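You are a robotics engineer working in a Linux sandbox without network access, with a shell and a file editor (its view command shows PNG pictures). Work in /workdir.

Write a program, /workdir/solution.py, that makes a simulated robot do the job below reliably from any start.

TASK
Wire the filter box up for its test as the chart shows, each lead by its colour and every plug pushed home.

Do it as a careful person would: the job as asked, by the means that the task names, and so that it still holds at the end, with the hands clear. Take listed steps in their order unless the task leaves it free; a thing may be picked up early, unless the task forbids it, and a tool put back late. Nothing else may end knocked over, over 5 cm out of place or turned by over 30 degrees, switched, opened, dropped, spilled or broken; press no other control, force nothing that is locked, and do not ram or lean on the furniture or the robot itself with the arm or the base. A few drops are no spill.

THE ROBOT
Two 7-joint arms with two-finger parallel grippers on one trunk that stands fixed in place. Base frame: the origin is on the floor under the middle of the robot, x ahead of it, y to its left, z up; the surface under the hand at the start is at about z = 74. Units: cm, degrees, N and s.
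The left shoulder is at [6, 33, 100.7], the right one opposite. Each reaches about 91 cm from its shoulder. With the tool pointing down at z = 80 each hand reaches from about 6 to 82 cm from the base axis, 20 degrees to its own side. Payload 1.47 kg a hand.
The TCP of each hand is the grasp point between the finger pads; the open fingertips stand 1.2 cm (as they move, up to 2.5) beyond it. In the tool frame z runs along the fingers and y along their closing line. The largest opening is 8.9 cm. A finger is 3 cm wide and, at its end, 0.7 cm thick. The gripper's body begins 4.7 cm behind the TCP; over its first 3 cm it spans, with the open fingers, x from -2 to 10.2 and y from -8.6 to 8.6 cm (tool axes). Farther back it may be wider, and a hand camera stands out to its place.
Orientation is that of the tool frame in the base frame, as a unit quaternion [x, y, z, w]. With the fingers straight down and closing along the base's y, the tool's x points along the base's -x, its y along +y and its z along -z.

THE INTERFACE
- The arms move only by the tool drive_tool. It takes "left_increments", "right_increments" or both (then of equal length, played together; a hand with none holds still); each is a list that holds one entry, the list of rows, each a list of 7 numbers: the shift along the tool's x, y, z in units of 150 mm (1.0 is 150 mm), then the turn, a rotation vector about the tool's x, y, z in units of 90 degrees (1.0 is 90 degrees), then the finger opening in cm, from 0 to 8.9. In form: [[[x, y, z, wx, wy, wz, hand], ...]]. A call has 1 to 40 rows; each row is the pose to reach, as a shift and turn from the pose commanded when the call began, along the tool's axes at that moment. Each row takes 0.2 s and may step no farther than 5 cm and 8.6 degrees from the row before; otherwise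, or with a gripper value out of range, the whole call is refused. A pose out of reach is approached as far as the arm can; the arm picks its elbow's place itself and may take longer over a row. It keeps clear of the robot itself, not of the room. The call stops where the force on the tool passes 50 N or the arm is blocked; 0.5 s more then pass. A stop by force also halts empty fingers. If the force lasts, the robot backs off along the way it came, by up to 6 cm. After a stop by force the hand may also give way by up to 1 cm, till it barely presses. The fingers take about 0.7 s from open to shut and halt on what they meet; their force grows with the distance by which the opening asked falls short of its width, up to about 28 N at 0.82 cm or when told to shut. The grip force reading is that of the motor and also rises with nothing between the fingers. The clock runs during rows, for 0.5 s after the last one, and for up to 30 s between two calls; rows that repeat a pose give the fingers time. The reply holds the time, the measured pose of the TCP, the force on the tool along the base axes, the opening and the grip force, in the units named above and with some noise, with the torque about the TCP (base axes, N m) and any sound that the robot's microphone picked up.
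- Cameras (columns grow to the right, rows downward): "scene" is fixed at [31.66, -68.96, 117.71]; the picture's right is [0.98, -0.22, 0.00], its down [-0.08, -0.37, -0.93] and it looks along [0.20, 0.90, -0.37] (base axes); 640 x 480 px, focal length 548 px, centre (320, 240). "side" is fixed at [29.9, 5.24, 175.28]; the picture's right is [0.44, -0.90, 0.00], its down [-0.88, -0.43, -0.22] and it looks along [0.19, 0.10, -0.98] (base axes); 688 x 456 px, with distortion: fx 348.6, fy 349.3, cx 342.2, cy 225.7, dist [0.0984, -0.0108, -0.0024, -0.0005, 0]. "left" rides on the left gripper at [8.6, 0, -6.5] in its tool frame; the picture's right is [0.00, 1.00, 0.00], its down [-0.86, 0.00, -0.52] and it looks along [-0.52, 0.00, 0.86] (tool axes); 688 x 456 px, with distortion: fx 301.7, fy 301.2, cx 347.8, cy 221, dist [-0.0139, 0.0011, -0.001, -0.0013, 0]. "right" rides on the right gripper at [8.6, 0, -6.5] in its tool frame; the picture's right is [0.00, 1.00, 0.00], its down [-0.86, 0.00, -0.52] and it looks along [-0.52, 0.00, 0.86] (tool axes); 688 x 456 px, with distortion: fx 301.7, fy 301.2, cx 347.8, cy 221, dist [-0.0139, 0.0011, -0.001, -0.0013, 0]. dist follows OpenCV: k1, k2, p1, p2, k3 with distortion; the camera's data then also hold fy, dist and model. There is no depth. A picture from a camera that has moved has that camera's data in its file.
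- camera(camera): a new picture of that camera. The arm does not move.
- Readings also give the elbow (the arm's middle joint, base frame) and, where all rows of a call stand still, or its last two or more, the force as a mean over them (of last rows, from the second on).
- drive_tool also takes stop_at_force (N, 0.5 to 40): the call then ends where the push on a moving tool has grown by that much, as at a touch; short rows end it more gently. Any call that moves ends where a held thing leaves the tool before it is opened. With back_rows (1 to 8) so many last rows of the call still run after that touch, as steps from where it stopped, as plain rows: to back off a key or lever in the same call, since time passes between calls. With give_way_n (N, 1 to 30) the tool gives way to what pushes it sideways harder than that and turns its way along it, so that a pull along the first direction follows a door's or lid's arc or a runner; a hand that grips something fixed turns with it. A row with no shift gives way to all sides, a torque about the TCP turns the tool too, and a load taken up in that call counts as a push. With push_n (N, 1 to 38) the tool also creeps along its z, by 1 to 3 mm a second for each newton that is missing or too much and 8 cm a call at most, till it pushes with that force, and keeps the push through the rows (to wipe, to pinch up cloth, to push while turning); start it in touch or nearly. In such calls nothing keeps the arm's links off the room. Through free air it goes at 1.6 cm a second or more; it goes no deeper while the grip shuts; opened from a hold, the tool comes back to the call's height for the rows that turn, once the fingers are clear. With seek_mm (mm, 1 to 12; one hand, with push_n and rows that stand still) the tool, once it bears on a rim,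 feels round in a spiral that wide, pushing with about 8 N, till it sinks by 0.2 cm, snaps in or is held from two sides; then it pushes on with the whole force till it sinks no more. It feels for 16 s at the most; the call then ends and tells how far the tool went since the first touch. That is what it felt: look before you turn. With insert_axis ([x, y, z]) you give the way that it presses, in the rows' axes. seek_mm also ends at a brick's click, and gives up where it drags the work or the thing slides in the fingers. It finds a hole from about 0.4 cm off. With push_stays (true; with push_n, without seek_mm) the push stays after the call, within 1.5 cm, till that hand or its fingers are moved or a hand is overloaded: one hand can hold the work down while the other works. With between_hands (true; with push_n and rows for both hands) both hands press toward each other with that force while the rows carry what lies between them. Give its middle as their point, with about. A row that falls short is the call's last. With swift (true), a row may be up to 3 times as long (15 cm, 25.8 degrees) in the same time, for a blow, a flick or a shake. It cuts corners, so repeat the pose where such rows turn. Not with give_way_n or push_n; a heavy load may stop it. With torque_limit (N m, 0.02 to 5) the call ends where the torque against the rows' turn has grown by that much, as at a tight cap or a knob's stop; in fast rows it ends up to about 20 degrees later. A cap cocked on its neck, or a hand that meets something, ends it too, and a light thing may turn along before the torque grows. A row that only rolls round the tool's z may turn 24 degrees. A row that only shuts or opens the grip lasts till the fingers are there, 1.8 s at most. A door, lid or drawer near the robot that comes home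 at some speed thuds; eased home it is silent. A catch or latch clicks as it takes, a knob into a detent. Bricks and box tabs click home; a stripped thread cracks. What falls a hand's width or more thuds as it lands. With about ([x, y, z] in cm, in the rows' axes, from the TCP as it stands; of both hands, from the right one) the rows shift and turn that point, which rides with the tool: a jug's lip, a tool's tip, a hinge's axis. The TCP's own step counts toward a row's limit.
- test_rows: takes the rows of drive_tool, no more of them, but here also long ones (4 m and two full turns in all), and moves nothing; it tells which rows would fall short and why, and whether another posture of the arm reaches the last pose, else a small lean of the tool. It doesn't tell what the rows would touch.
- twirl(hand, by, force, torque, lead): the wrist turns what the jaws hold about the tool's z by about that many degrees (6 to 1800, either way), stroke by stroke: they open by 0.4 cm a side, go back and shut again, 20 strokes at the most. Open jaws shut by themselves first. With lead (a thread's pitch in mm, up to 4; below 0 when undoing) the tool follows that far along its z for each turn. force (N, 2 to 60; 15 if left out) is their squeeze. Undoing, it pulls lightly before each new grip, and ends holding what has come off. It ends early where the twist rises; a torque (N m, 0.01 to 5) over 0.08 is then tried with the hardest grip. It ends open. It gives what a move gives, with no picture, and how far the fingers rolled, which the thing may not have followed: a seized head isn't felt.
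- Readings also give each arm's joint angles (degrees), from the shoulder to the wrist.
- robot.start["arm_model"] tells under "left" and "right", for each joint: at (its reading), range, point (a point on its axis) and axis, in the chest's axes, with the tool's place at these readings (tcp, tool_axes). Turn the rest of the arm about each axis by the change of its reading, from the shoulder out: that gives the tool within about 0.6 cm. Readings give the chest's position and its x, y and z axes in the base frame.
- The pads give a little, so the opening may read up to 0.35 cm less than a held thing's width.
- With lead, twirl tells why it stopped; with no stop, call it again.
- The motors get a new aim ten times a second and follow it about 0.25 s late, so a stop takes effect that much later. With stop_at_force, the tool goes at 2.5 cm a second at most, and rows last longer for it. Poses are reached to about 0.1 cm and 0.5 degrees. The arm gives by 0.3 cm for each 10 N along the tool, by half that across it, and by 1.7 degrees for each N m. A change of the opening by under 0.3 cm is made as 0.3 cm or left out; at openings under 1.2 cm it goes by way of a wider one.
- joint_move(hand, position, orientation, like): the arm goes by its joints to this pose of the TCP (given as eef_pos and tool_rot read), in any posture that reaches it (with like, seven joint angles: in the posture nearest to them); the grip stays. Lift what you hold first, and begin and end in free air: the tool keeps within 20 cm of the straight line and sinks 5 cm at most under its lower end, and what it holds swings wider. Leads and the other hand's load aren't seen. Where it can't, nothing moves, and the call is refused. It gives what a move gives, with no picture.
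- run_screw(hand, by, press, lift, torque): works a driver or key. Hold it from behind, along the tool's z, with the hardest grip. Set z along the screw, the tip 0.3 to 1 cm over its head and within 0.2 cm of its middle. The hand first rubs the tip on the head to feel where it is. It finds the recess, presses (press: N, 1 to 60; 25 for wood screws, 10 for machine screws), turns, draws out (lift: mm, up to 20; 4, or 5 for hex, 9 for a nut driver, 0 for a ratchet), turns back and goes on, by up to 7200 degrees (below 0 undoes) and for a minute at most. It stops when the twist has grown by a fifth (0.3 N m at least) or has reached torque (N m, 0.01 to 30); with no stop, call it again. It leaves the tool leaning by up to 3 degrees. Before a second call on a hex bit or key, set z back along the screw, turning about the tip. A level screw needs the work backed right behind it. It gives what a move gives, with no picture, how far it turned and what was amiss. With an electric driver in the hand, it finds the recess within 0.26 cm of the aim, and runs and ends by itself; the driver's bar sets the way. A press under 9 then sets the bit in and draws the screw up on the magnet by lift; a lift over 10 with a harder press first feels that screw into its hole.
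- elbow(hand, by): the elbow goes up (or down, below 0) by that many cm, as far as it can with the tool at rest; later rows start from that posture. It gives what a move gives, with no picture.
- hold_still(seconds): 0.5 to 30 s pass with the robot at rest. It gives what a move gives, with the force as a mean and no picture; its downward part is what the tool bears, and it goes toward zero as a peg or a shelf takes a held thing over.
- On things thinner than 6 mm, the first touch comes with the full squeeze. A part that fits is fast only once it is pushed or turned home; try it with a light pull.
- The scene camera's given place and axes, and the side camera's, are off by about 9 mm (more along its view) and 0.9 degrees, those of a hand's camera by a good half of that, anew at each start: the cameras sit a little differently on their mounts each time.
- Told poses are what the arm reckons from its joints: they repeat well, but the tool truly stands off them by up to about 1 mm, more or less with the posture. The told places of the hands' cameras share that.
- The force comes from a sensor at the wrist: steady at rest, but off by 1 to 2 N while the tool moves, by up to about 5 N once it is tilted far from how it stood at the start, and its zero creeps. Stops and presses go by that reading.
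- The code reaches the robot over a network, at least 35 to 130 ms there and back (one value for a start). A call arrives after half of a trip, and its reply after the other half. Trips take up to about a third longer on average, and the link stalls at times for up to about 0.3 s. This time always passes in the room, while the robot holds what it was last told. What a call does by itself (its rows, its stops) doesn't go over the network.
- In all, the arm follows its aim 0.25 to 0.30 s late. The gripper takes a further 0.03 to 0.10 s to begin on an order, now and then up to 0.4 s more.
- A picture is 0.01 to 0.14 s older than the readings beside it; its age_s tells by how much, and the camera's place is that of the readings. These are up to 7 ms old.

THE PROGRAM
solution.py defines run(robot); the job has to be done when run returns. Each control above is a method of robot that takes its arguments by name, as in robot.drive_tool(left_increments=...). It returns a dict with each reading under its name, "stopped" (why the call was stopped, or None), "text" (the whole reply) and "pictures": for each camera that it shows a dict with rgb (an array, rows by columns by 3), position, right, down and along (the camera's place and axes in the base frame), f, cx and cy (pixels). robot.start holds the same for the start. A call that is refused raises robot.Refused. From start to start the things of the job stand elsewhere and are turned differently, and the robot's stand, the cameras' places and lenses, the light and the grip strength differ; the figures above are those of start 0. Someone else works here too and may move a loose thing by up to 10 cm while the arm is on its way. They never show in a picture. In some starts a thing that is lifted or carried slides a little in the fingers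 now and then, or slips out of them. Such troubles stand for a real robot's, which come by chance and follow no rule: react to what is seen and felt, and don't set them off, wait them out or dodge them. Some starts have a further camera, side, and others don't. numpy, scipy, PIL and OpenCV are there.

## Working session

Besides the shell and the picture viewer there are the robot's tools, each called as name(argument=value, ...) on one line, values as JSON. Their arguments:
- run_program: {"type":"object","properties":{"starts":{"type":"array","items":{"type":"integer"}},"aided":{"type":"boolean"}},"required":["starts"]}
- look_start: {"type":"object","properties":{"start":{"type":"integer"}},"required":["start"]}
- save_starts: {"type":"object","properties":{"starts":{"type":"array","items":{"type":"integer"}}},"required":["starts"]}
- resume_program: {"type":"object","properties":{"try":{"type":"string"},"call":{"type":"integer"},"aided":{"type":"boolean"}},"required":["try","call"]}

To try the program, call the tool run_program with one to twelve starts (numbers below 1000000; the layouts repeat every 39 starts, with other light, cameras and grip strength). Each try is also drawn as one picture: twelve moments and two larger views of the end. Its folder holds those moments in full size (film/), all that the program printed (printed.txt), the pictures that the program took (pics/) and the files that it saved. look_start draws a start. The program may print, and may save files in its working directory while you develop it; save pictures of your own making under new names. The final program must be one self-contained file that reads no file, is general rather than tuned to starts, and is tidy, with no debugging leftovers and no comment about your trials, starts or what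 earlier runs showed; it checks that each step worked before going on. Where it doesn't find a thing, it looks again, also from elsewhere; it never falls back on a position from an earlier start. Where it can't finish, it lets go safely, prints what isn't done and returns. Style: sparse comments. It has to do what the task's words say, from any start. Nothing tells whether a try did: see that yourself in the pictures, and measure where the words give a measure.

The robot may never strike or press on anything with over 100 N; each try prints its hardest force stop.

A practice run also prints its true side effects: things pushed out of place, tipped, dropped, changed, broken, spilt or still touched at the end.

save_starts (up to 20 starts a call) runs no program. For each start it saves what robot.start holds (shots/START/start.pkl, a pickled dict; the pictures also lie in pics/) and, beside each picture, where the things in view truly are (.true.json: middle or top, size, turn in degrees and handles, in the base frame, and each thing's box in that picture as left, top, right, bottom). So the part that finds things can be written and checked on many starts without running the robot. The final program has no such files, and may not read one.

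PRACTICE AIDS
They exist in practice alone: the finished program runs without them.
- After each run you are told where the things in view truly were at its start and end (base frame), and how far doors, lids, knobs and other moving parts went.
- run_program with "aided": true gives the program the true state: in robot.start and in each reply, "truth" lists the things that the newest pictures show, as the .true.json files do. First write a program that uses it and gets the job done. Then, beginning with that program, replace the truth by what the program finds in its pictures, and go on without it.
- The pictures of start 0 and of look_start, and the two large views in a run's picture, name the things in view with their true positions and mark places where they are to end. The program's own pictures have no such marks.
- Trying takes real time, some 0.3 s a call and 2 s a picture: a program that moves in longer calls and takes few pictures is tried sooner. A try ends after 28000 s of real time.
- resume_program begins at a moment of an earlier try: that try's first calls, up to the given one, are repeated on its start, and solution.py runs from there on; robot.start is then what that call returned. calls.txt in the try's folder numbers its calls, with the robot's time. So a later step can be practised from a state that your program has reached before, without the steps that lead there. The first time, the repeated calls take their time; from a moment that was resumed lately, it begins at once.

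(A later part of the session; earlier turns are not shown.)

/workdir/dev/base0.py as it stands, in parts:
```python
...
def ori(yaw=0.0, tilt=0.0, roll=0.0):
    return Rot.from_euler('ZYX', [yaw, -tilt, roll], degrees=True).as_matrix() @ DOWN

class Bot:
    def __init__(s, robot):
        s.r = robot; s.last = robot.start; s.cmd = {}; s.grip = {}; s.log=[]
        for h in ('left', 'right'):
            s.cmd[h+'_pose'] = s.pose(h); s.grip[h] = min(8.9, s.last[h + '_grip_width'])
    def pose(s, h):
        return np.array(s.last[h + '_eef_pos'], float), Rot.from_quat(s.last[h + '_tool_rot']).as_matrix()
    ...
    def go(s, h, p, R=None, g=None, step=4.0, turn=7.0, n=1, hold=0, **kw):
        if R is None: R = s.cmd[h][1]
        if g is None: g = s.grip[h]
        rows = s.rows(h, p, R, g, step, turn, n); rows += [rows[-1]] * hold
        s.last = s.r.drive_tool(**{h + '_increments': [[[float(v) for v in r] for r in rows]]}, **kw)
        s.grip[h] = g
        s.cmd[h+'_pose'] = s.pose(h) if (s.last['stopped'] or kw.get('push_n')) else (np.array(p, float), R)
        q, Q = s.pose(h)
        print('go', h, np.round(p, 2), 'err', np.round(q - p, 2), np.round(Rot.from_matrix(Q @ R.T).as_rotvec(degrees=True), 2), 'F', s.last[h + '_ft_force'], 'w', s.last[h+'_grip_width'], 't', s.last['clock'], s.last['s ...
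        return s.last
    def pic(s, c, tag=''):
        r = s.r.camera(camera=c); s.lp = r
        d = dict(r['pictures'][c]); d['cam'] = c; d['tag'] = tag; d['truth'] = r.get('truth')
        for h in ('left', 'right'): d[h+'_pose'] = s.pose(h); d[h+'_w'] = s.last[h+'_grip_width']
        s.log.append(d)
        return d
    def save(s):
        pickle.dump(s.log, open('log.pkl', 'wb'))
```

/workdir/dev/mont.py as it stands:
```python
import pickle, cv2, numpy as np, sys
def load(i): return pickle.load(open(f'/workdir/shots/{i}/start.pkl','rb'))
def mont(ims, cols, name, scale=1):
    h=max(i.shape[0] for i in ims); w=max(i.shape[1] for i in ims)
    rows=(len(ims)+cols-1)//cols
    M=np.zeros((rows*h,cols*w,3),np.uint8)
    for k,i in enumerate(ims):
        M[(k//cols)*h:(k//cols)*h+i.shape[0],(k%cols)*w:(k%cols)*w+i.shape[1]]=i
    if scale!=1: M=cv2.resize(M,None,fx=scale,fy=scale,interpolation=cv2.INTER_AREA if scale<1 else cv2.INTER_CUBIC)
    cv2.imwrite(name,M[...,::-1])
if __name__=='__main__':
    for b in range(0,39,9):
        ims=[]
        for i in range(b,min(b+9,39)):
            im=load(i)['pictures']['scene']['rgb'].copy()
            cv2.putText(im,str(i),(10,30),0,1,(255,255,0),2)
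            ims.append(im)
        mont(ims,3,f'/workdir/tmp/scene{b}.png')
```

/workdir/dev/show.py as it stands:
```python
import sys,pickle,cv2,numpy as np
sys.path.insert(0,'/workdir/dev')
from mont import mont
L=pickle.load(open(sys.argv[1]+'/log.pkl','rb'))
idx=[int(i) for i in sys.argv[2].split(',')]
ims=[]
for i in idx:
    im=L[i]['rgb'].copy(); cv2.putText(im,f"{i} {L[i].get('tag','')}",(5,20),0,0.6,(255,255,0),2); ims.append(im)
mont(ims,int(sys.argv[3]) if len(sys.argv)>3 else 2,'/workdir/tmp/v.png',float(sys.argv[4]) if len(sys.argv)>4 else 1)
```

View /workdir/tmp/v.png

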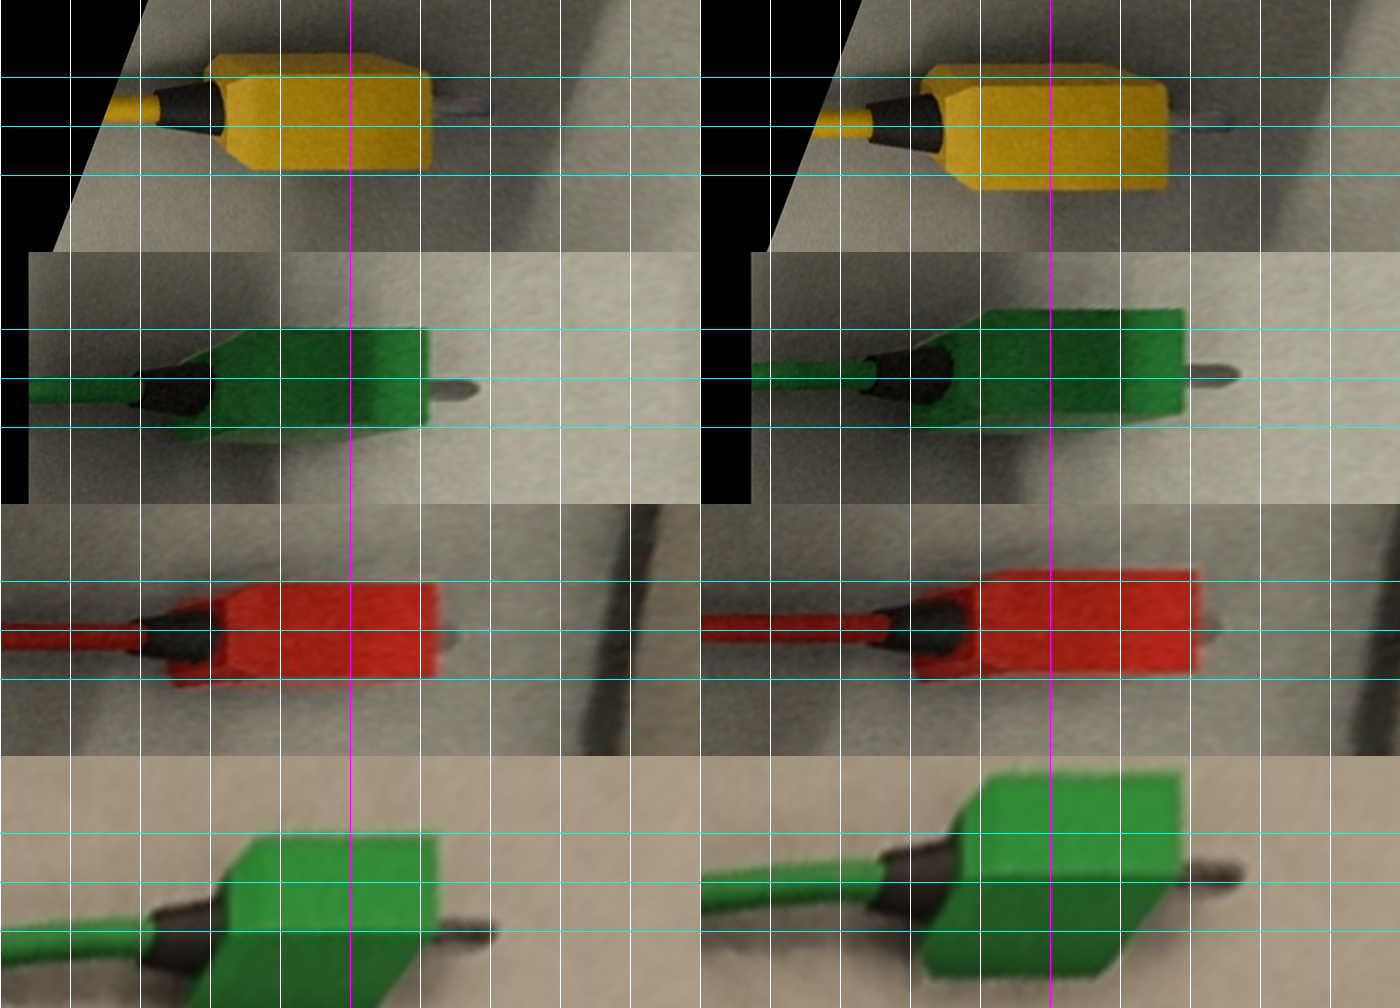

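```bash
cd /workdir; python3 - <<'E'
s=open('dev/base0.py').read()
s=s.replace("q, Q = s.pose(h)\n","q, Q = s.pose(h)\n        if np.linalg.norm(q-p)>1.0 or Rot.from_matrix(Q @ R.T).magnitude()>.05: s.cmd[h]=(q,Q)\n")
s=s.replace("print('go'","if s.v: print('go'").replace("s.log=[]","s.log=[]; s.v=True").replace(", list(s.last.get('pictures', {})))",", s.last[h+'_grasp_force'], [l for l in s.last['text'].split(chr(10)) if not l.startswith(('left','right','chest','clock'))])")
open('dev/base0.py','w').write(s)
E
cat > dev/e2.py <<'E'
def tr(b, name, near):
    T=[t for t in b.last['truth'] if t['name']==name]
    if not T: return None
    t=min(T,key=lambda t:np.linalg.norm(np.array(t['centre'][:2])-near[:2])); return t['centre'],t['yaw'],t['tilt']
TILT=20
def tcp_for(F, yaw, dz=0):
    R=ori(yaw,TILT); a=np.array([np.cos(np.radians(yaw)),np.sin(np.radians(yaw)),0])
    tip=np.array(F)-1.7*a+[0,0,dz]
    return tip-2.45*R[:,2],R
def grasp(b,h,name,near):
    c,yaw,_=tr(b,name,np.array(near)); yaw+=90
    a=np.array([np.cos(np.radians(yaw)),np.sin(np.radians(yaw)),0]); F=np.array(c)+1.2*a
    p,R=tcp_for(F,yaw,0)
    b.go(h,p+[0,0,5],R,g=3.2); b.pic(h,'above'); b.go(h,p+[0,0,.6])
    b.go(h,p-[0,0,1],step=.15,stop_at_force=3)
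    print('touch',b.pose(h)[0]-p)
    p[2]=b.pose(h)[0][2]+.25
    b.go(h,p,R); b.pic(h,'open'); b.go(h,p,R,g=0,hold=3); b.pic(h,'shut'); print(tr(b,name,F))
    dz=p[2]-tcp_for(F,yaw,0)[0][2]; print('dz',dz)
    b.go(h,p+[0,0,4]); b.pic(h,'lift'); print(tr(b,name,F))
    return dz
def run(robot):
    b = Bot(robot)
    b.go('right', [40, -25, 100], ori(0, 20))
    b.go('left', [42, 18, 95], ori(0, 20)); b.pic('left')
    dz=grasp(b,'left','yellow plug',[53.5,14.1])
    S=np.array([62,11.6,78.2])
    p,R=tcp_for(S,0,dz)
    b.go('left',p-[2.2,0,0],R); b.pic('left','pre'); print(tr(b,'yellow plug',S))
    b.v=False
    for d in np.arange(-1.7,.55,.15):
        b.go('left',p+[d,0,0],R,hold=1); print(round(d,2),(b.pose('left')[0]-p).round(2),b.last['left_ft_force'],b.last['left_ft_torque'],tr(b,'yellow plug',S),[l for l in b.last['text'].split(chr(10)) if not l.startswith(('left','right','chest','clock'))])
    b.v=True
    b.pic('left','in'); b.go('left',p,R); b.go('left',p,R,g=3,hold=2); b.go('left',p+[-2,0,6]); b.pic('left','out'); print(tr(b,'yellow plug',S))
    b.go('left', [46, 30, 90], ori(0, 20)); b.pic('left')
    dz=grasp(b,'left','red plug',[54.9,35.5])
    S=np.array([60.35,36.7,78.2]); a=np.array([np.cos(np.radians(8)),np.sin(np.radians(8)),0])
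    p,R=tcp_for(S,8,dz)
    b.go('left',p-2.2*a,R); b.pic('left','pre'); print(tr(b,'red plug',S))
    b.v=False
    for d in np.arange(-1.5,2.5,.2):
        b.go('left',p+d*a,R,hold=1); print(round(d,2),(b.pose('left')[0]-p).round(2),b.last['left_ft_force'],tr(b,'red plug',S),tr(b,'power unit',S),[l for l in b.last['text'].split(chr(10)) if not l.startswith(('left','right','chest','clock'))])
        if b.last['left_ft_force'][0]<-22 or b.last['left_ft_force'][0]>22: break
    b.v=True
    b.pic('left','in'); p=b.pose('left')[0]; b.go('left',p,R); b.go('left',p,R,g=3,hold=2); b.go('left',p+[-2,0,6]); b.pic('left','out'); print(tr(b,'red plug',S))
    b.save()
E
cat dev/base0.py dev/e2.py > solution.py
```

```text
(no output)
```

run_program(starts=[0], aided=true)

```text
start 0: the program crashed; ended at 0 s after 0 calls; force stops 0; side effects: none; picture: runs/005_start0/film.png
truly, at the start (base frame, cm): red lead middle [44.4, 28.3, 74.3]; red plug middle [54.9, 35.5, 74.7], turned -72.0 degrees; red plug middle [57.1, 28.6, 74.7], turned -72.0 degrees; yellow lead middle [40.6, 13.1, 74.3]; yellow plug middle [51.0, 20.8, 74.7], turned -70.0 degrees; yellow plug middle [53.5, 14.1, 74.7], turned -70.0 degrees; green lead middle [39.4, 0.6, 74.3]; green plug middle [51.7, 4.2, 74.7], turned -90.0 degrees; green plug middle [51.7, -3.0, 74.7], turned -90.0 degrees; blue lead middle [32.0, -18.0, 74.2]; blue plug middle [41.3, -9.1, 74.7], turned -63.0 degrees; blue plug middle [44.7, -15.5, 74.7], turned -63.0 degrees; signal generator middle [67.5, -12.5, 78.7], turned -90.0 degrees; oscilloscope middle [67.6, 6.0, 80.7], turned -90.0 degrees; power unit middle [66.3, 37.5, 78.2], turned -82.0 degrees; filter box middle [68.0, 24.0, 77.7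], turned -90.0 degrees
truly, at the end (base frame, cm): red lead middle [44.4, 28.3, 74.3]; red plug middle [54.9, 35.5, 74.7], turned -72.0 degrees; red plug middle [57.1, 28.6, 74.7], turned -72.0 degrees; yellow lead middle [40.6, 13.1, 74.3]; yellow plug middle [51.0, 20.8, 74.7], turned -70.0 degrees; yellow plug middle [53.5, 14.1, 74.7], turned -70.0 degrees; green lead middle [39.4, 0.6, 74.3]; green plug middle [51.7, 4.2, 74.7], turned -90.0 degrees; green plug middle [51.7, -3.0, 74.7], turned -90.0 degrees; blue lead middle [32.0, -18.0, 74.2]; blue plug middle [41.3, -9.1, 74.7], turned -63.0 degrees; blue plug middle [44.7, -15.5, 74.7], turned -63.0 degrees; signal generator middle [67.5, -12.5, 78.7], turned -90.0 degrees; oscilloscope middle [67.6, 6.0, 80.7], turned -90.0 degrees; power unit middle [66.3, 37.5, 78.2], turned -82.0 degrees; filter box middle [68.0, 24.0, 77.7], turned -90.0 degrees
Traceback (most recent call last):
  File "solution.py", line 62, in run
    b.go('right', [40, -25, 100], ori(0, 20))
    ~~~~^^^^^^^^^^^^^^^^^^^^^^^^^^^^^^^^^^^^^
  File "solution.py", line 23, in go
    rows = s.rows(h, p, R, g, step, turn, n); rows += [rows[-1]] * hold
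  File "solution.py", line 16, in rows
    p0, R0 = s.cmd[h]
             ~~~~~^^^
KeyError: 'right'
```

```bash
cd /workdir; sed -i "s/s.cmd\[h+'_pose'\]/s.cmd[h]/" dev/base0.py; grep -n "_pose" dev/base0.py; cat dev/base0.py dev/e2.py > solution.py
```

```text
34:        for h in ('left', 'right'): d[h+'_pose'] = s.pose(h); d[h+'_w'] = s.last[h+'_grip_width']
```

run_program(starts=[0], aided=true)

```text
start 0: the program ran to its end; ended at 59 s after 67 calls; force stops 0; side effects: none; picture: runs/006_start0/film.png
truly, at the start (base frame, cm): red lead middle [44.4, 28.3, 74.3]; red plug middle [54.9, 35.5, 74.7], turned -72.0 degrees; red plug middle [57.1, 28.6, 74.7], turned -72.0 degrees; yellow lead middle [40.6, 13.1, 74.3]; yellow plug middle [51.0, 20.8, 74.7], turned -70.0 degrees; yellow plug middle [53.5, 14.1, 74.7], turned -70.0 degrees; green lead middle [39.4, 0.6, 74.3]; green plug middle [51.7, 4.2, 74.7], turned -90.0 degrees; green plug middle [51.7, -3.0, 74.7], turned -90.0 degrees; blue lead middle [32.0, -18.0, 74.2]; blue plug middle [41.3, -9.1, 74.7], turned -63.0 degrees; blue plug middle [44.7, -15.5, 74.7], turned -63.0 degrees; signal generator middle [67.5, -12.5, 78.7], turned -90.0 degrees; oscilloscope middle [67.6, 6.0, 80.7], turned -90.0 degrees; power unit middle [66.3, 37.5, 78.2], turned -82.0 degrees; filter box middle [68.0, 24.0, 77.7], turned -90.0 degrees
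truly, at the end (base frame, cm): red lead middle [46.3, 31.1, 75.2]; red plug middle [59.0, 36.5, 78.2], turned -82.0 degrees; red plug middle [57.1, 28.6, 74.7], turned -72.0 degrees; yellow lead middle [45.2, 11.4, 75.2]; yellow plug middle [51.0, 20.8, 74.7], turned -70.0 degrees; yellow plug middle [60.8, 11.6, 78.2], turned -90.0 degrees; green lead middle [39.4, 0.6, 74.3]; green plug middle [51.7, 4.2, 74.7], turned -90.0 degrees; green plug middle [51.7, -3.0, 74.7], turned -90.0 degrees; blue lead middle [32.0, -18.0, 74.2]; blue plug middle [41.3, -9.1, 74.7], turned -63.0 degrees; blue plug middle [44.7, -15.5, 74.7], turned -63.0 degrees; power unit middle [66.4, 37.5, 78.2], turned -82.0 degrees; filter box middle [68.0, 24.0, 77.7], turned -90.0 degrees; oscilloscope middle [67.6, 6.0, 80.7], turned -90.0 degrees; signal generator middle [67.5, -12.5, 78.7], turned -90.0 degrees
commanded pose now lies on the row's line, as far along as the tool got"]
touch [ 0.00246545  0.01344909 -0.20224692]
go left [53.63 35.09 77.05] err [ 0.01 -0.01  0.01] [ 0.1   0.08 -0.11] F [0.4, 0.1, 0.1] w 3.31 t 38.4 None 0.0 []
go left [53.63 35.09 77.05] err [0.01 0.   0.  ] [0.08 0.08 0.01] F [0.2, 0.3, 0.0] w 1.4 t 40.2 None 27.9 []
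([54.9, 35.5, 74.7], -72.0, 90)
dz 0.04775307907452486
go left [53.63 35.09 81.05] err [0.01 0.03 0.07] [0.08 0.08 0.01] F [0.7, 0.1, 0.0] w 1.4 t 41.3 None 27.7 []
([54.9, 35.5, 78.8], -72.0, 90)
go left [55.66 36.04 80.55] err [ 0.02 -0.06  0.02] [-0.23  0.   -0.12] F [-0.5, 0.2, -0.1] w 1.4 t 42.3 None 28.2 []
([57.0, 36.1, 78.2], -82.0, 90)
-1.5 [-1.46 -0.23  0.02] [0.0, 0.3, 0.1] ([57.7, 36.3, 78.2], -82.0, 90) ([66.3, 37.5, 78.2], -82.0, 0) []
-1.3 [-1.27 -0.15  0.  ] [0.0, 0.3, 0.0] ([57.9, 36.4, 78.2], -82.0, 90) ([66.3, 37.5, 78.2], -82.0, 0) []
-1.1 [-1.08 -0.13 -0.03] [-0.9, -0.4, -0.6] ([58.1, 36.4, 78.2], -82.0, 90) ([66.3, 37.5, 78.2], -82.0, 0) []
-0.9 [-0.95 -0.12 -0.03] [-2.8, -0.7, 0.4] ([58.2, 36.4, 78.2], -82.0, 90) ([66.3, 37.5, 78.2], -82.0, 0) []
-0.7 [-0.87 -0.13 -0.02] [-5.3, -0.8, 1.6] ([58.3, 36.4, 78.2], -82.0, 90) ([66.3, 37.5, 78.2], -82.0, 0) []
-0.5 [-0.83 -0.12 -0.01] [-7.7, -0.4, 2.8] ([58.3, 36.4, 78.2], -82.0, 90) ([66.3, 37.5, 78.2], -82.0, 0) []
-0.3 [-0.67 -0.09  0.  ] [-9.7, -0.8, 3.5] ([58.5, 36.4, 78.2], -82.0, 90) ([66.3, 37.5, 78.2], -82.0, 0) []
-0.1 [-0.58 -0.08 -0.01] [-12.5, -1.2, 4.5] ([58.5, 36.4, 78.2], -82.0, 90) ([66.3, 37.5, 78.2], -82.0, 0) []
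0.1 [-0.17 -0.03  0.01] [-6.8, -0.3, 1.5] ([59.0, 36.5, 78.2], -82.0, 90) ([66.3, 37.5, 78.2], -82.0, 0) ['heard: snap']
0.3 [-0.14 -0.02  0.02] [-11.9, -1.0, 5.0] ([59.0, 36.5, 78.2], -82.0, 90) ([66.3, 37.5, 78.2], -82.0, 0) []
0.5 [-0.13 -0.02  0.02] [-14.8, -1.0, 6.1] ([59.0, 36.5, 78.2], -82.0, 90) ([66.3, 37.5, 78.2], -82.0, 0) []
0.7 [-0.12 -0.02  0.03] [-19.8, -1.3, 8.4] ([59.0, 36.5, 78.2], -82.0, 90) ([66.3, 37.5, 78.2], -82.0, 0) []
0.9 [-0.03 -0.01 -0.04] [-22.5, -1.9, 9.3] ([59.0, 36.5, 78.2], -82.0, 90) ([66.4, 37.5, 78.2], -82.0, 0) []
go left [57.81 36.34 80.51] err [-0.04 -0.01 -0.04] [-0.15  0.25  0.01] F [-2.9, 0.0, 0.5] w 1.4 t 56.0 None 27.8 []
go left [57.81 36.34 80.51] err [ 0.04 -0.02 -0.05] [-0.23 -0.22 -0.01] F [-0.2, 0.2, 0.0] w 2.99 t 57.4 None 0.0 []
go left [55.81 36.34 86.51] err [ 0.01  0.05 -0.03] [-0.12 -0.1   0.01] F [0.2, 0.3, 0.1] w 2.99 t 58.5 None 0.0 []
([59.0, 36.5, 78.2], -82.0, 91)
```

```bash
cd /workdir; head -45 runs/006_start0/printed.txt | cut -c1-700; python3 dev/show.py runs/006_start0 1,2,3,4,5,6,7,13,14 3 0.8
```

```text
go right [ 40 -25 100] err [ 0.01  0.   -0.04] [-0.15  0.08  0.21] F [0.2, -0.9, 0.5] w 8.89 t 1.6 None 0.0 []
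go left [42 18 95] err [0.01 0.03 0.05] [ 0.02  0.08 -0.11] F [-0.1, 0.1, 0.0] w 8.89 t 3.0 None 0.0 []
go left [52.24 13.64 82.  ] err [0.06 0.11 0.01] [0.15 0.14 0.26] F [0.1, 0.2, 0.5] w 3.24 t 4.7 None 0.1 []
go left [52.24 13.64 77.6 ] err [-0.06  0.05  0.01] [0.07 0.02 0.12] F [0.1, 0.3, 0.3] w 3.24 t 5.7 None 0.1 []
go left [52.24 13.64 76.  ] err [-0.    0.01  0.82] [-0.04 -0.    0.1 ] F [0.2, 0.4, 0.5] w 3.24 t 7.8 stopped in row 8 (left hand): the force on the tool changed by as much as was asked; the commanded pose now lies on the row's line, as far along as the tool got 0.0 ["stopped in row 8 (left hand): the force on the tool changed by as much as was asked; the commanded pose now lies on the row's line, as far along as the tool got"]
touch [-0.00273887  0.00760563 -0.18224692]
go left [52.24 13.64 77.07] err [-0.01  0.05 -0.05] [-0.04 -0.    0.1 ] F [0.2, 0.2, 0.3] w 3.24 t 8.6 None 0.0 []
go left [52.24 13.64 77.07] err [-0.01  0.04 -0.06] [-0.04 -0.    0.1 ] F [0.0, 0.3, 0.1] w 1.4 t 10.4 None 27.5 []
([53.5, 14.1, 74.7], -70.0, 90)
dz 0.06775307907452088
go left [52.24 13.64 81.07] err [-0.02  0.01 -0.06] [-0.04 -0.    0.1 ] F [0.4, 0.2, -0.5] w 1.4 t 11.4 None 28.6 []
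([53.5, 14.1, 78.7], -70.0, 90)
go left [57.26 11.6  80.57] err [ 0.02 -0.04 -0.03] [-0.23 -0.15 -0.04] F [0.1, 0.2, 0.1] w 1.4 t 12.7 None 27.9 []
([58.6, 11.5, 78.2], -90.0, 90)
-1.7 [-1.73 -0.05 -0.02] [-0.2, 0.3, 0.1] [-0.06, -0.01, -0.01] ([59.1, 11.5, 78.3], -90.0, 90) []
-1.55 [-1.56  0.06 -0.05] [-0.1, 0.4, -0.2] [-0.07, -0.01, -0.02] ([59.2, 11.6, 78.2], -90.0, 90) []
-1.4 [-1.41  0.03 -0.03] [0.0, 0.2, 0.0] [-0.05, 0.02, -0.01] ([59.4, 11.6, 78.2], -90.0, 90) []
-1.25 [-1.26 -0.01 -0.05] [-0.3, 0.4, -0.2] [-0.08, -0.05, -0.02] ([59.5, 11.5, 78.2], -90.0, 90) []
-1.1 [-1.17  0.02 -0.07] [-0.7, 1.6, 0.2] [-0.06, 0.06, 0.02] ([59.6, 11.6, 78.2], -90.0, 90) []
-0.95 [-1.08  0.   -0.07] [-2.7, 2.1, -0.4] [-0.05, 0.07, 0.03] ([59.7, 11.6, 78.2], -90.0, 89) []
-0.8 [-1.    0.01 -0.05] [-3.9, 2.3, -0.1] [-0.04, 0.11, 0.05] ([59.8, 11.6, 78.2], -90.0, 89) []
-0.65 [-0.93  0.05 -0.06] [-5.9, 1.7, 1.5] [-0.01, 0.07, 0.06] ([59.9, 11.6, 78.2], -90.0, 89) []
-0.5 [-0.65  0.01 -0.05] [-3.6, 1.3, -0.5] [-0.06, 0.13, 0.02] ([60.1, 11.6, 78.2], -90.0, 89) []
-0.35 [-0.59  0.01 -0.05] [-6.6, 2.4, 1.9] [-0.01, 0.09, 0.06] ([60.2, 11.6, 78.2], -90.0, 89) []
-0.2 [-0.57  0.02 -0.04] [-6.9, 1.2, 0.7] [-0.04, 0.12, 0.02] ([60.2, 11.6, 78.2], -90.0, 89) []
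-0.05 [-0.47  0.02 -0.04] [-10.4, 2.4, 3.5] [-0.03, 0.14, 0.06] ([60.3, 11.6, 78.2], -90.0, 89) []
0.1 [-0.42  0.02 -0.04] [-12.3, 2.8, 4.1] [-0.02, 0.13, 0.08] ([60.3, 11.6, 78.2], -90.0, 89) []
0.25 [-0.37 -0.02 -0.02] [-14.6, 3.6, 5.0] [-0.01, 0.17, 0.09] ([60.4, 11.6, 78.2], -90.0, 89) []
0.4 [ 0.03  0.01 -0.05] [-8.2, 2.2, 2.1] [-0.03, 0.13, 0.05] ([60.8, 11.6, 78.2], -90.0, 89) ['heard: snap']
go left [59.46 11.6  80.57] err [ 0.02  0.01 -0.06] [-0.13  0.08  0.09] F [0.0, 0.5, -3.0] w 1.4 t 28.3 None 27.9 []
go left [59.46 11.6  80.57] err [-0.05  0.   -0.01] [ 0.23 -0.04  0.04] F [0.1, 0.3, 0.0] w 2.99 t 29.7 None 0.1 []
go left [57.46 11.6  86.57] err [-0.08  0.01 -0.03] [ 0.25 -0.04 -0.07] F [0.0, 0.5, 0.4] w 2.99 t 30.8 None 0.0 []
([60.8, 11.6, 78.2], -90.0, 90)
go left [46 30 90] err [-0.03  0.01  0.02] [ 0.11 -0.04  0.02] F [0.0, 0.3, 0.1] w 2.99 t 32.8 None 0.1 []
go left [53.63 35.09 82.  ] err [-0.02 -0.02  0.01] [ 0.07  0.3  -0.1 ] F [-0.4, 0.5, -0.5] w 3.28 t 34.3 None 0.1 []
go left [53.63 35.09 77.6 ] err [0.02 0.   0.02] [ 0.22  0.1  -0.09] F [0.3, 0.2, 0.3] w 3.31 t 35.4 None 0.1 []
go left [53.63 35.09 76.  ] err [0.   0.01 0.8 ] [0.08 0.08 0.01] F [0.3, 0.2, 0.0] w 3.28 t 37.6 stopped in row 8 (left hand): the force on the tool changed by as much as was asked; the commanded pose now lies on the row's line, as far along as the tool got 0.1 ["stopped in row 8 (left hand): the force on the tool changed by as much as was asked; the commanded pose now lies on the row's line, as far along as the tool got"]
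touch [ 0.00246545  0.01344909 -0.20224692]
go left [53.63 35.09 77.05] err [ 0.01 -0.01  0.01] [ 0.1   0.08 -0.11] F [0.4, 0.1, 0.1] w 3.31 t 38.4 None 0.0 []
go left [53.63 35.09 77.05] err [0.01 0.   0.  ] [0.08 0.08 0.01] F [0.2, 0.3, 0.0] w 1.4 t 40.2 None 27.9 []
([54.9, 35.5, 74.7], -72.0, 90)
dz 0.04775307907452486
go left [53.63 35.09 81.05] err [0.01 0.03 0.07] [0.08 0.08 0.01] F [0.7, 0.1, 0.0] w 1.4 t 41.3 None 27.7 []
([54.9, 35.5, 78.8], -72.0, 90)
go left [55.66 36.04 80.55] err [ 0.02 -0.06  0.02] [-0.23  0.   -0.12] F [-0.5, 0.2, -0.1] w 1.4 t 42.3 None 28.2 []
```

View /workdir/tmp/v.png

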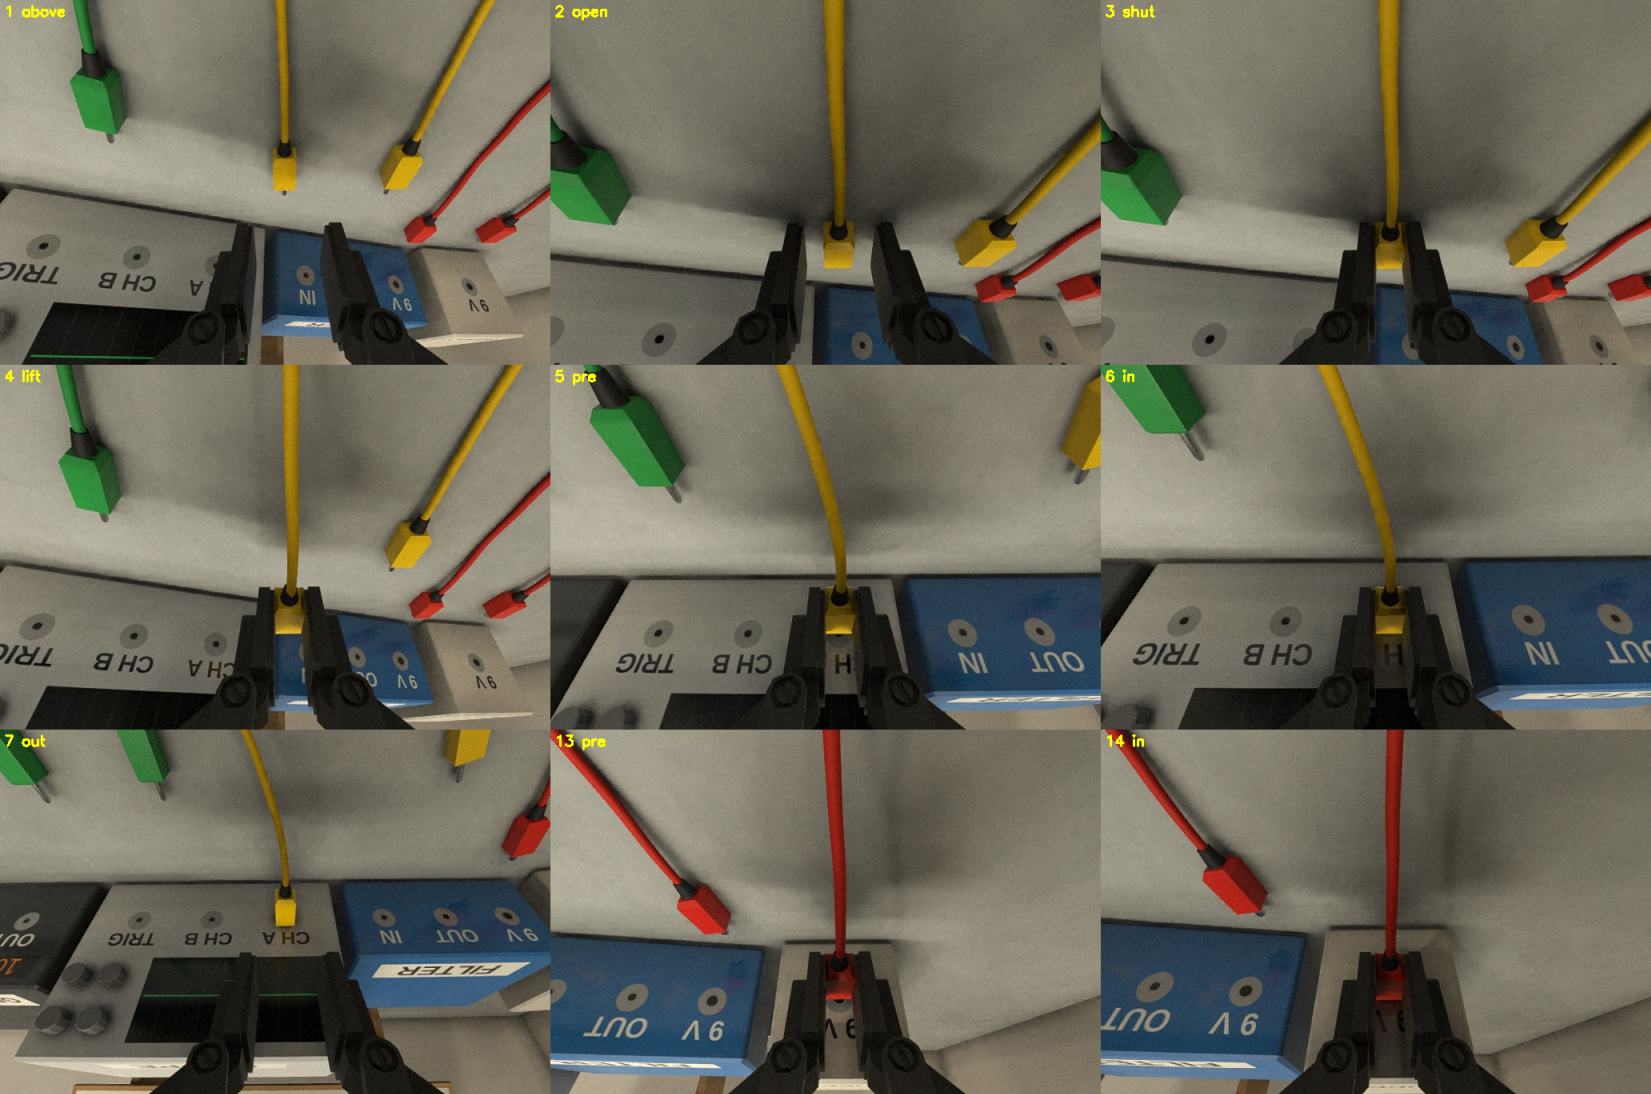

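```bash
cd /workdir; sed -n '/^def tr/,/^def run/p' dev/e2.py | head -n -1 > dev/aid.py; cat > dev/e3.py <<'E'
def note(b): return [l[:230] for l in b.last['text'].split(chr(10)) if not l.startswith(('left_','right_','left j','right j','chest','clock'))]
def run(robot):
    b = Bot(robot); b.v=False
    b.go('right', [40, -25, 100], ori(0, 20))
    b.go('left', [42, 18, 95], ori(0, 20)); b.pic('left')
    dz=grasp(b,'left','yellow plug',[53.5,14.1])
    S=np.array([62,11.6,78.2])
    for dy,dzz,yaw,seek in ((.1,0,0,0),(.2,0,0,0),(.3,0,0,0),(.4,0,0,0),(0,.15,0,0),(0,-.25,0,0),(0,0,4,0),(0,0,8,0),(0,0,14,0),(0,0,0,0),(.35,.1,0,5),(-.2,-.4,0,6)):
        a=np.array([np.cos(np.radians(yaw)),np.sin(np.radians(yaw)),0])
        p,R=tcp_for(S+[0,dy,dzz]+1.4*(a-[1,0,0])*-1,yaw,dz)
        b.go('left',p-2.2*a,R,hold=1); b.go('left',p-1.6*a,R,hold=1); t0=b.last['clock']
        if seek:
            b.go('left',p-1.6*a,R,n=3,push_n=20,seek_mm=seek,insert_axis=[float(v) for v in R.T@a])
        else:
            b.go('left',p-.6*a,R,step=.15,stop_at_force=6)
            print((dy,dzz,yaw),'A',(b.pose('left')[0]-p).round(2),b.last['left_ft_force'],tr(b,'yellow plug',S),bool(b.last['stopped']))
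            b.go('left',p+.8*a,R,step=.15,stop_at_force=16)
        print('   ',(dy,dzz,yaw),'B',(b.pose('left')[0]-p).round(2),b.last['left_ft_force'],tr(b,'yellow plug',S),round(b.last['clock']-t0,1),note(b))
        b.go('left',p-2.4*a,R,step=.15,stop_at_force=25)
        print('    out',(b.pose('left')[0]-p).round(2),tr(b,'yellow plug',S),note(b)); b.pic('left')
    b.save()
E
cat dev/base0.py dev/aid.py dev/e3.py > solution.py
```

```text
(no output)
```

run_program(starts=[0], aided=true)

```text
start 0: the program ran to its end; ended at 134 s after 83 calls; force stops 0; side effects: rig yellow lead b is still touched; picture: runs/007_start0/film.png
truly, at the start (base frame, cm): red lead middle [44.4, 28.3, 74.3]; red plug middle [54.9, 35.5, 74.7], turned -72.0 degrees; red plug middle [57.1, 28.6, 74.7], turned -72.0 degrees; yellow lead middle [40.6, 13.1, 74.3]; yellow plug middle [51.0, 20.8, 74.7], turned -70.0 degrees; yellow plug middle [53.5, 14.1, 74.7], turned -70.0 degrees; green lead middle [39.4, 0.6, 74.3]; green plug middle [51.7, 4.2, 74.7], turned -90.0 degrees; green plug middle [51.7, -3.0, 74.7], turned -90.0 degrees; blue lead middle [32.0, -18.0, 74.2]; blue plug middle [41.3, -9.1, 74.7], turned -63.0 degrees; blue plug middle [44.7, -15.5, 74.7], turned -63.0 degrees; signal generator middle [67.5, -12.5, 78.7], turned -90.0 degrees; oscilloscope middle [67.6, 6.0, 80.7], turned -90.0 degrees; power unit middle [66.3, 37.5, 78.2], turned -82.0 degrees; filter box middle [68.0, 24.0, 77.7], turned -90.0 degrees
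truly, at the end (base frame, cm): red lead middle [44.4, 28.3, 74.3]; red plug middle [54.9, 35.5, 74.7], turned -72.0 degrees; red plug middle [57.1, 28.6, 74.7], turned -72.0 degrees; yellow lead middle [44.2, 10.7, 75.1]; yellow plug middle [51.1, 20.9, 74.7], turned -60.0 degrees; yellow plug middle [58.4, 11.3, 77.8], turned -90.0 degrees; green lead middle [39.4, 0.6, 74.3]; green plug middle [51.7, 4.2, 74.7], turned -90.0 degrees; green plug middle [51.7, -3.0, 74.7], turned -90.0 degrees; blue lead middle [32.0, -18.0, 74.2]; blue plug middle [41.3, -9.1, 74.7], turned -63.0 degrees; blue plug middle [44.7, -15.5, 74.7], turned -63.0 degrees; oscilloscope middle [67.6, 6.0, 80.7], turned -90.0 degrees; filter box middle [68.0, 24.0, 77.7], turned -90.0 degrees; signal generator middle [67.5, -12.5, 78.7], turned -90.0 degrees; power unit middle [66.3, 37.5, 78.2], turned -82.0 degrees
s line, as far along as the tool got"]
    out [-2.34  0.01 -0.04] ([58.5, 11.6, 78.0], -90.0, 91) []
(0, 0, 4) A [-0.86  0.06 -0.12] [2.0, 0.5, -0.7] ([60.0, 11.4, 78.2], -86.0, 91) True
    (0, 0, 4) B [-0.65  0.06 -0.07] [-0.8, 1.6, 0.1] ([60.1, 11.4, 78.2], -86.0, 90) 4.5 ["stopped in row 9 (left hand): the force on the tool changed by as much as was asked; the commanded pose now lies on the row's line, as far along as the tool got"]
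    out [-2.34 -0.27  0.08] ([58.5, 11.1, 78.4], -86.0, 90) []
(0, 0, 8) A [-1.39 -0.29 -0.02] [-0.4, 0.2, 0.4] ([59.4, 10.9, 78.3], -82.0, 91) True
    (0, 0, 8) B [-1.36 -0.3  -0.04] [-0.2, 0.2, -0.3] ([59.4, 10.9, 78.2], -82.0, 90) 3.3 ["stopped in row 7 (left hand): the force on the tool changed by as much as was asked; the commanded pose now lies on the row's line, as far along as the tool got"]
    out [-2.35 -0.36  0.06] ([58.5, 10.9, 78.3], -82.0, 91) []
(0, 0, 14) A [-1.36 -0.34  0.04] [-1.1, 0.5, 0.6] ([59.5, 10.6, 78.3], -76.0, 91) True
    (0, 0, 14) B [-1.34 -0.31  0.03] [-0.7, 0.7, 0.1] ([59.5, 10.6, 78.3], -76.0, 91) 3.6 ["stopped in row 7 (left hand): the force on the tool changed by as much as was asked; the commanded pose now lies on the row's line, as far along as the tool got"]
    out [-2.28 -0.62 -0.03] ([58.6, 10.3, 78.2], -76.0, 91) []
(0, 0, 0) A [-0.76  0.03 -0.09] [2.6, 0.2, -1.0] ([60.0, 11.6, 78.1], -90.0, 91) True
    (0, 0, 0) B [-0.03  0.01 -0.08] [6.4, -0.2, -3.3] ([60.7, 11.6, 78.2], -90.0, 91) 4.9 ['heard: snap', "stopped in row 11 (left hand): the force on the tool changed by as much as was asked; the commanded pose now lies on the row's line, as far along as the tool got"]
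    out [-2.7   0.03  0.15] ([58.1, 11.6, 78.4], -90.0, 91) ['heard: pop']
    (0.35, 0.1, 0) B [ 0.21 -0.29  0.03] [-1.0, -0.4, 0.2] ([60.8, 11.6, 78.3], -90.0, 88) 4.3 ['the left tool went since the first touch: [1.53, -0.22, 0.04]', 'heard: snap', 'stopped in row 3 (left hand): it sank and bears again, or is held from two sides; the commanded pose is now the measured one']
    out [-2.34  0.06 -0.04] ([58.4, 12.0, 78.3], -90.0, 91) ['heard: pop']
    (-0.2, -0.4, 0) B [0.24 0.15 0.5 ] [-0.8, 0.3, -0.6] ([60.8, 11.6, 78.3], -89.0, 88) 7.6 ['the left tool went since the first touch: [1.52, 0.2, 0.64]', 'heard: snap', 'stopped in row 3 (left hand): it sank and bears again, or is held from two sides; the commanded pose is now the measured one']
    out [-2.34 -0.02  0.03] ([58.4, 11.3, 77.9], -90.0, 91) ['heard: pop']
```

```bash
cd /workdir; head -30 runs/007_start0/printed.txt | cut -c1-200
```

```text
touch [-0.01273887  0.01760563 -0.18224692]
([53.5, 14.1, 74.7], -70.0, 90)
dz 0.06775307907452088
([53.5, 14.1, 78.7], -70.0, 90)
(0.1, 0, 0) A [-0.91 -0.07 -0.06] [-1.8, -1.4, -0.2] ([59.9, 11.6, 78.2], -90.0, 90) True
    (0.1, 0, 0) B [ 0.01 -0.1  -0.06] [-14.9, -0.8, 2.6] ([60.8, 11.6, 78.2], -90.0, 90) 5.3 ['heard: snap']
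    out [-2.39  0.11  0.08] ([58.4, 11.8, 78.3], -90.0, 91) ['heard: pop']
(0.2, 0, 0) A [-1.36 -0.09 -0.01] [-1.8, -0.8, -0.6] ([59.5, 11.7, 78.3], -90.0, 91) True
    (0.2, 0, 0) B [-0.02 -0.14 -0.08] [6.4, -2.1, -4.2] ([60.8, 11.6, 78.2], -90.0, 90) 5.1 ['heard: snap', "stopped in row 13 (left hand): the force on the tool changed by as much as was asked; the c
    out [-2.69  0.04  0.04] ([58.1, 11.8, 78.3], -90.0, 90) ['heard: pop']
(0.3, 0, 0) A [-1.06 -0.22 -0.01] [-4.3, -3.0, 0.0] ([59.7, 11.6, 78.2], -90.0, 90) False
    (0.3, 0, 0) B [ 0.03 -0.25 -0.03] [-10.9, -1.7, 3.1] ([60.8, 11.6, 78.2], -90.0, 89) 4.5 ['heard: snap']
    out [-2.73  0.    0.  ] ([58.1, 11.9, 78.2], -90.0, 90) ['heard: pop']
(0.4, 0, 0) A [-1.36 -0.02 -0.06] [-1.0, 0.6, 0.2] ([59.4, 12.0, 78.2], -90.0, 90) True
    (0.4, 0, 0) B [-1.36 -0.09 -0.07] [-0.6, 0.3, 0.0] ([59.4, 11.9, 78.2], -90.0, 89) 4.0 ["stopped in row 7 (left hand): the force on the tool changed by as much as was asked; the commanded pose now
    out [-2.36  0.08  0.01] ([58.5, 12.1, 78.3], -90.0, 90) []
(0, 0.15, 0) A [-1.33  0.11 -0.1 ] [-0.8, 0.2, -1.2] ([59.5, 11.7, 78.3], -90.0, 90) True
    (0, 0.15, 0) B [ 0.05  0.01 -0.19] [-1.6, 0.6, -0.1] ([60.8, 11.6, 78.2], -90.0, 90) 5.6 ['heard: snap', "stopped in row 15 (left hand): the force on the tool changed by as much as was asked; the 
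    out [-2.34  0.01 -0.04] ([58.5, 11.6, 78.4], -90.0, 90) ['heard: pop']
(0, -0.25, 0) A [-1.34  0.08  0.01] [-0.1, 0.4, 0.7] ([59.5, 11.7, 78.0], -90.0, 90) True
    (0, -0.25, 0) B [-1.34 -0.04 -0.01] [-1.9, 0.5, 1.8] ([59.4, 11.6, 78.0], -90.0, 90) 3.3 ["stopped in row 6 (left hand): the force on the tool changed by as much as was asked; the commanded pose n
    out [-2.34  0.01 -0.04] ([58.5, 11.6, 78.0], -90.0, 91) []
(0, 0, 4) A [-0.86  0.06 -0.12] [2.0, 0.5, -0.7] ([60.0, 11.4, 78.2], -86.0, 91) True
    (0, 0, 4) B [-0.65  0.06 -0.07] [-0.8, 1.6, 0.1] ([60.1, 11.4, 78.2], -86.0, 90) 4.5 ["stopped in row 9 (left hand): the force on the tool changed by as much as was asked; the commanded pose now l
    out [-2.34 -0.27  0.08] ([58.5, 11.1, 78.4], -86.0, 90) []
(0, 0, 8) A [-1.39 -0.29 -0.02] [-0.4, 0.2, 0.4] ([59.4, 10.9, 78.3], -82.0, 91) True
    (0, 0, 8) B [-1.36 -0.3  -0.04] [-0.2, 0.2, -0.3] ([59.4, 10.9, 78.2], -82.0, 90) 3.3 ["stopped in row 7 (left hand): the force on the tool changed by as much as was asked; the commanded pose now 
    out [-2.35 -0.36  0.06] ([58.5, 10.9, 78.3], -82.0, 91) []
(0, 0, 14) A [-1.36 -0.34  0.04] [-1.1, 0.5, 0.6] ([59.5, 10.6, 78.3], -76.0, 91) True
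    (0, 0, 14) B [-1.34 -0.31  0.03] [-0.7, 0.7, 0.1] ([59.5, 10.6, 78.3], -76.0, 91) 3.6 ["stopped in row 7 (left hand): the force on the tool changed by as much as was asked; the commanded pose now 
```

```bash
cd /workdir; cat > dev/e4.py <<'E'
def test(b,h,poses):
    p0,R0=b.cmd[h]
    rows=[[*(R0.T@(np.array(p)-p0)/15),*(Rot.from_matrix(R0.T@R).as_rotvec(degrees=True)/90),3.0] for p,R in poses]
    return b.r.test_rows(**{h+'_increments':[[[float(v) for v in r] for r in rows]]})
def run(robot):
    b = Bot(robot); b.v=False
    out=[]
    for h,sg in (('right',-1),('left',1)):
        o='left' if h=='right' else 'right'
        b.go(o,[35,-sg*42,100],ori(-sg*-0,20)); b.go(h, [42, sg*15, 92], ori(0, 20))
        print(h,b.last[h+'_joint angles'],b.last[h+'_elbow'],b.last[o+'_joint angles'],b.last[o+'_elbow'])
        first=True
        for x in (36,48,60):
            for y in (-15,0,15,30,42):
                line=''
                for yaw in (-120,-90,-60,-45,-30,0,30,45,60,90,120):
                    R=ori(sg*yaw,20)
                    r=test(b,h,[([x,sg*y,84],R),([x,sg*y,77],R)])
                    t=r['text']; out.append((h,x,y,yaw,t))
                    if first: print(r); first=False
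                    line+=' . ' if 'short' not in t else ' X '
                print(h,x,'%4d'%y,line)
    pickle.dump(out,open('out.pkl','wb'))
E
cat dev/base0.py dev/e4.py > solution.py
```

```text
(no output)
```

run_program(starts=[0])

```text
start 0: the program ran to its end; ended at 30 s after 334 calls; force stops 0; side effects: none; picture: runs/008_start0/film.png
truly, at the start (base frame, cm): red lead middle [44.4, 28.3, 74.3]; red plug middle [54.9, 35.5, 74.7], turned -72.0 degrees; red plug middle [57.1, 28.6, 74.7], turned -72.0 degrees; yellow lead middle [40.6, 13.1, 74.3]; yellow plug middle [51.0, 20.8, 74.7], turned -70.0 degrees; yellow plug middle [53.5, 14.1, 74.7], turned -70.0 degrees; green lead middle [39.4, 0.6, 74.3]; green plug middle [51.7, 4.2, 74.7], turned -90.0 degrees; green plug middle [51.7, -3.0, 74.7], turned -90.0 degrees; blue lead middle [32.0, -18.0, 74.2]; blue plug middle [41.3, -9.1, 74.7], turned -63.0 degrees; blue plug middle [44.7, -15.5, 74.7], turned -63.0 degrees; signal generator middle [67.5, -12.5, 78.7], turned -90.0 degrees; oscilloscope middle [67.6, 6.0, 80.7], turned -90.0 degrees; power unit middle [66.3, 37.5, 78.2], turned -82.0 degrees; filter box middle [68.0, 24.0, 77.7], turned -90.0 degrees
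truly, at the end (base frame, cm): red lead middle [44.4, 28.3, 74.3]; red plug middle [54.9, 35.5, 74.7], turned -72.0 degrees; red plug middle [57.1, 28.6, 74.7], turned -72.0 degrees; yellow lead middle [40.6, 13.1, 74.3]; yellow plug middle [51.0, 20.8, 74.7], turned -70.0 degrees; yellow plug middle [53.5, 14.1, 74.7], turned -70.0 degrees; green lead middle [39.4, 0.6, 74.3]; green plug middle [51.7, 4.2, 74.7], turned -90.0 degrees; green plug middle [51.7, -3.0, 74.7], turned -90.0 degrees; blue lead middle [32.0, -18.0, 74.2]; blue plug middle [41.3, -9.1, 74.7], turned -63.0 degrees; blue plug middle [44.7, -15.5, 74.7], turned -63.0 degrees; oscilloscope middle [67.6, 6.0, 80.7], turned -90.0 degrees; filter box middle [68.0, 24.0, 77.7], turned -90.0 degrees; power unit middle [66.3, 37.5, 78.2], turned -82.0 degrees; signal generator middle [67.5, -12.5, 78.7], turned -90.0 degrees
9, -20.3, 7.0, 151.4, -13.8, 32.1, -139.4] [0.89, -34.51, 130.01] [48.2, -82.8, -43.5, 152.8, -53.9, 85.2, -151.5] [-10.41, 56.7, 108.21]
{'stopped': None, 'text': 'right hand would fall short: row 1, 2 (row 1: joint 7 at its end (1 is at the shoulder); short by 7.4 cm and 29.0 degrees; another posture of the arm reaches the last pose)', 'right hand would fall short': 'row 1, 2 (row 1: joint 7 at its end (1 is at the shoulder); short by 7.4 cm and 29.0 degrees; another posture of the arm reaches the last pose)', 'pictures': {}}
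right 36  -15  X  .  .  .  .  .  .  .  .  .  . 
right 36    0  X  X  .  .  .  .  .  .  .  .  . 
right 36   15  X  X  .  .  .  .  .  .  .  .  . 
right 36   30  X  X  X  X  .  .  .  .  .  .  . 
right 36   42  X  X  X  X  X  .  .  .  .  .  . 
right 48  -15  X  X  .  .  .  .  .  .  .  .  X 
right 48    0  X  X  .  .  .  .  .  .  .  .  . 
right 48   15  X  X  .  .  .  .  .  .  .  .  . 
right 48   30  X  X  X  .  .  .  .  .  .  .  . 
right 48   42  X  X  X  X  X  .  .  .  .  .  . 
right 60  -15  X  X  .  .  .  .  .  .  X  X  X 
right 60    0  X  X  .  .  .  .  .  .  .  .  . 
right 60   15  X  X  X  .  .  .  .  .  .  .  . 
right 60   30  X  X  X  X  .  .  .  .  .  .  . 
right 60   42  X  X  X  X  X  .  .  .  .  .  . 
left [88.3, -34.4, -55.2, 147.4, -54.8, 49.9, -110.0] [9.89, 47.22, 126.6] [23.4, -64.3, -34.7, 156.0, -34.8, 64.9, -169.0] [-15.3, -45.5, 117.32]
{'stopped': None, 'text': 'left hand would fall short: row 1, 2 (row 1: joint 7 at its end (1 is at the shoulder); short by 7.4 cm and 29.0 degrees; another posture of the arm reaches the last pose)', 'left hand would fall short': 'row 1, 2 (row 1: joint 7 at its end (1 is at the shoulder); short by 7.4 cm and 29.0 degrees; another posture of the arm reaches the last pose)', 'pictures': {}}
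left 36  -15  X  .  .  .  .  .  .  .  .  .  . 
left 36    0  X  X  .  .  .  .  .  .  .  .  . 
left 36   15  X  X  .  .  .  .  .  .  .  .  . 
left 36   30  X  X  X  X  .  .  .  .  .  .  . 
left 36   42  X  X  X  X  X  .  .  .  .  .  . 
left 48  -15  X  X  .  .  .  .  .  .  .  .  X 
left 48    0  X  X  .  .  .  .  .  .  .  .  . 
left 48   15  X  X  .  .  .  .  .  .  .  .  . 
left 48   30  X  X  X  .  .  .  .  .  .  .  . 
left 48   42  X  X  X  X  X  .  .  .  .  .  . 
left 60  -15  X  X  .  .  .  .  .  .  X  X  X 
left 60    0  X  X  .  .  .  .  .  .  .  .  . 
left 60   15  X  X  X  .  .  .  .  .  .  .  . 
left 60   30  X  X  X  X  .  .  .  .  .  .  . 
left 60   42  X  X  X  X  X  .  .  .  .  .  .
```

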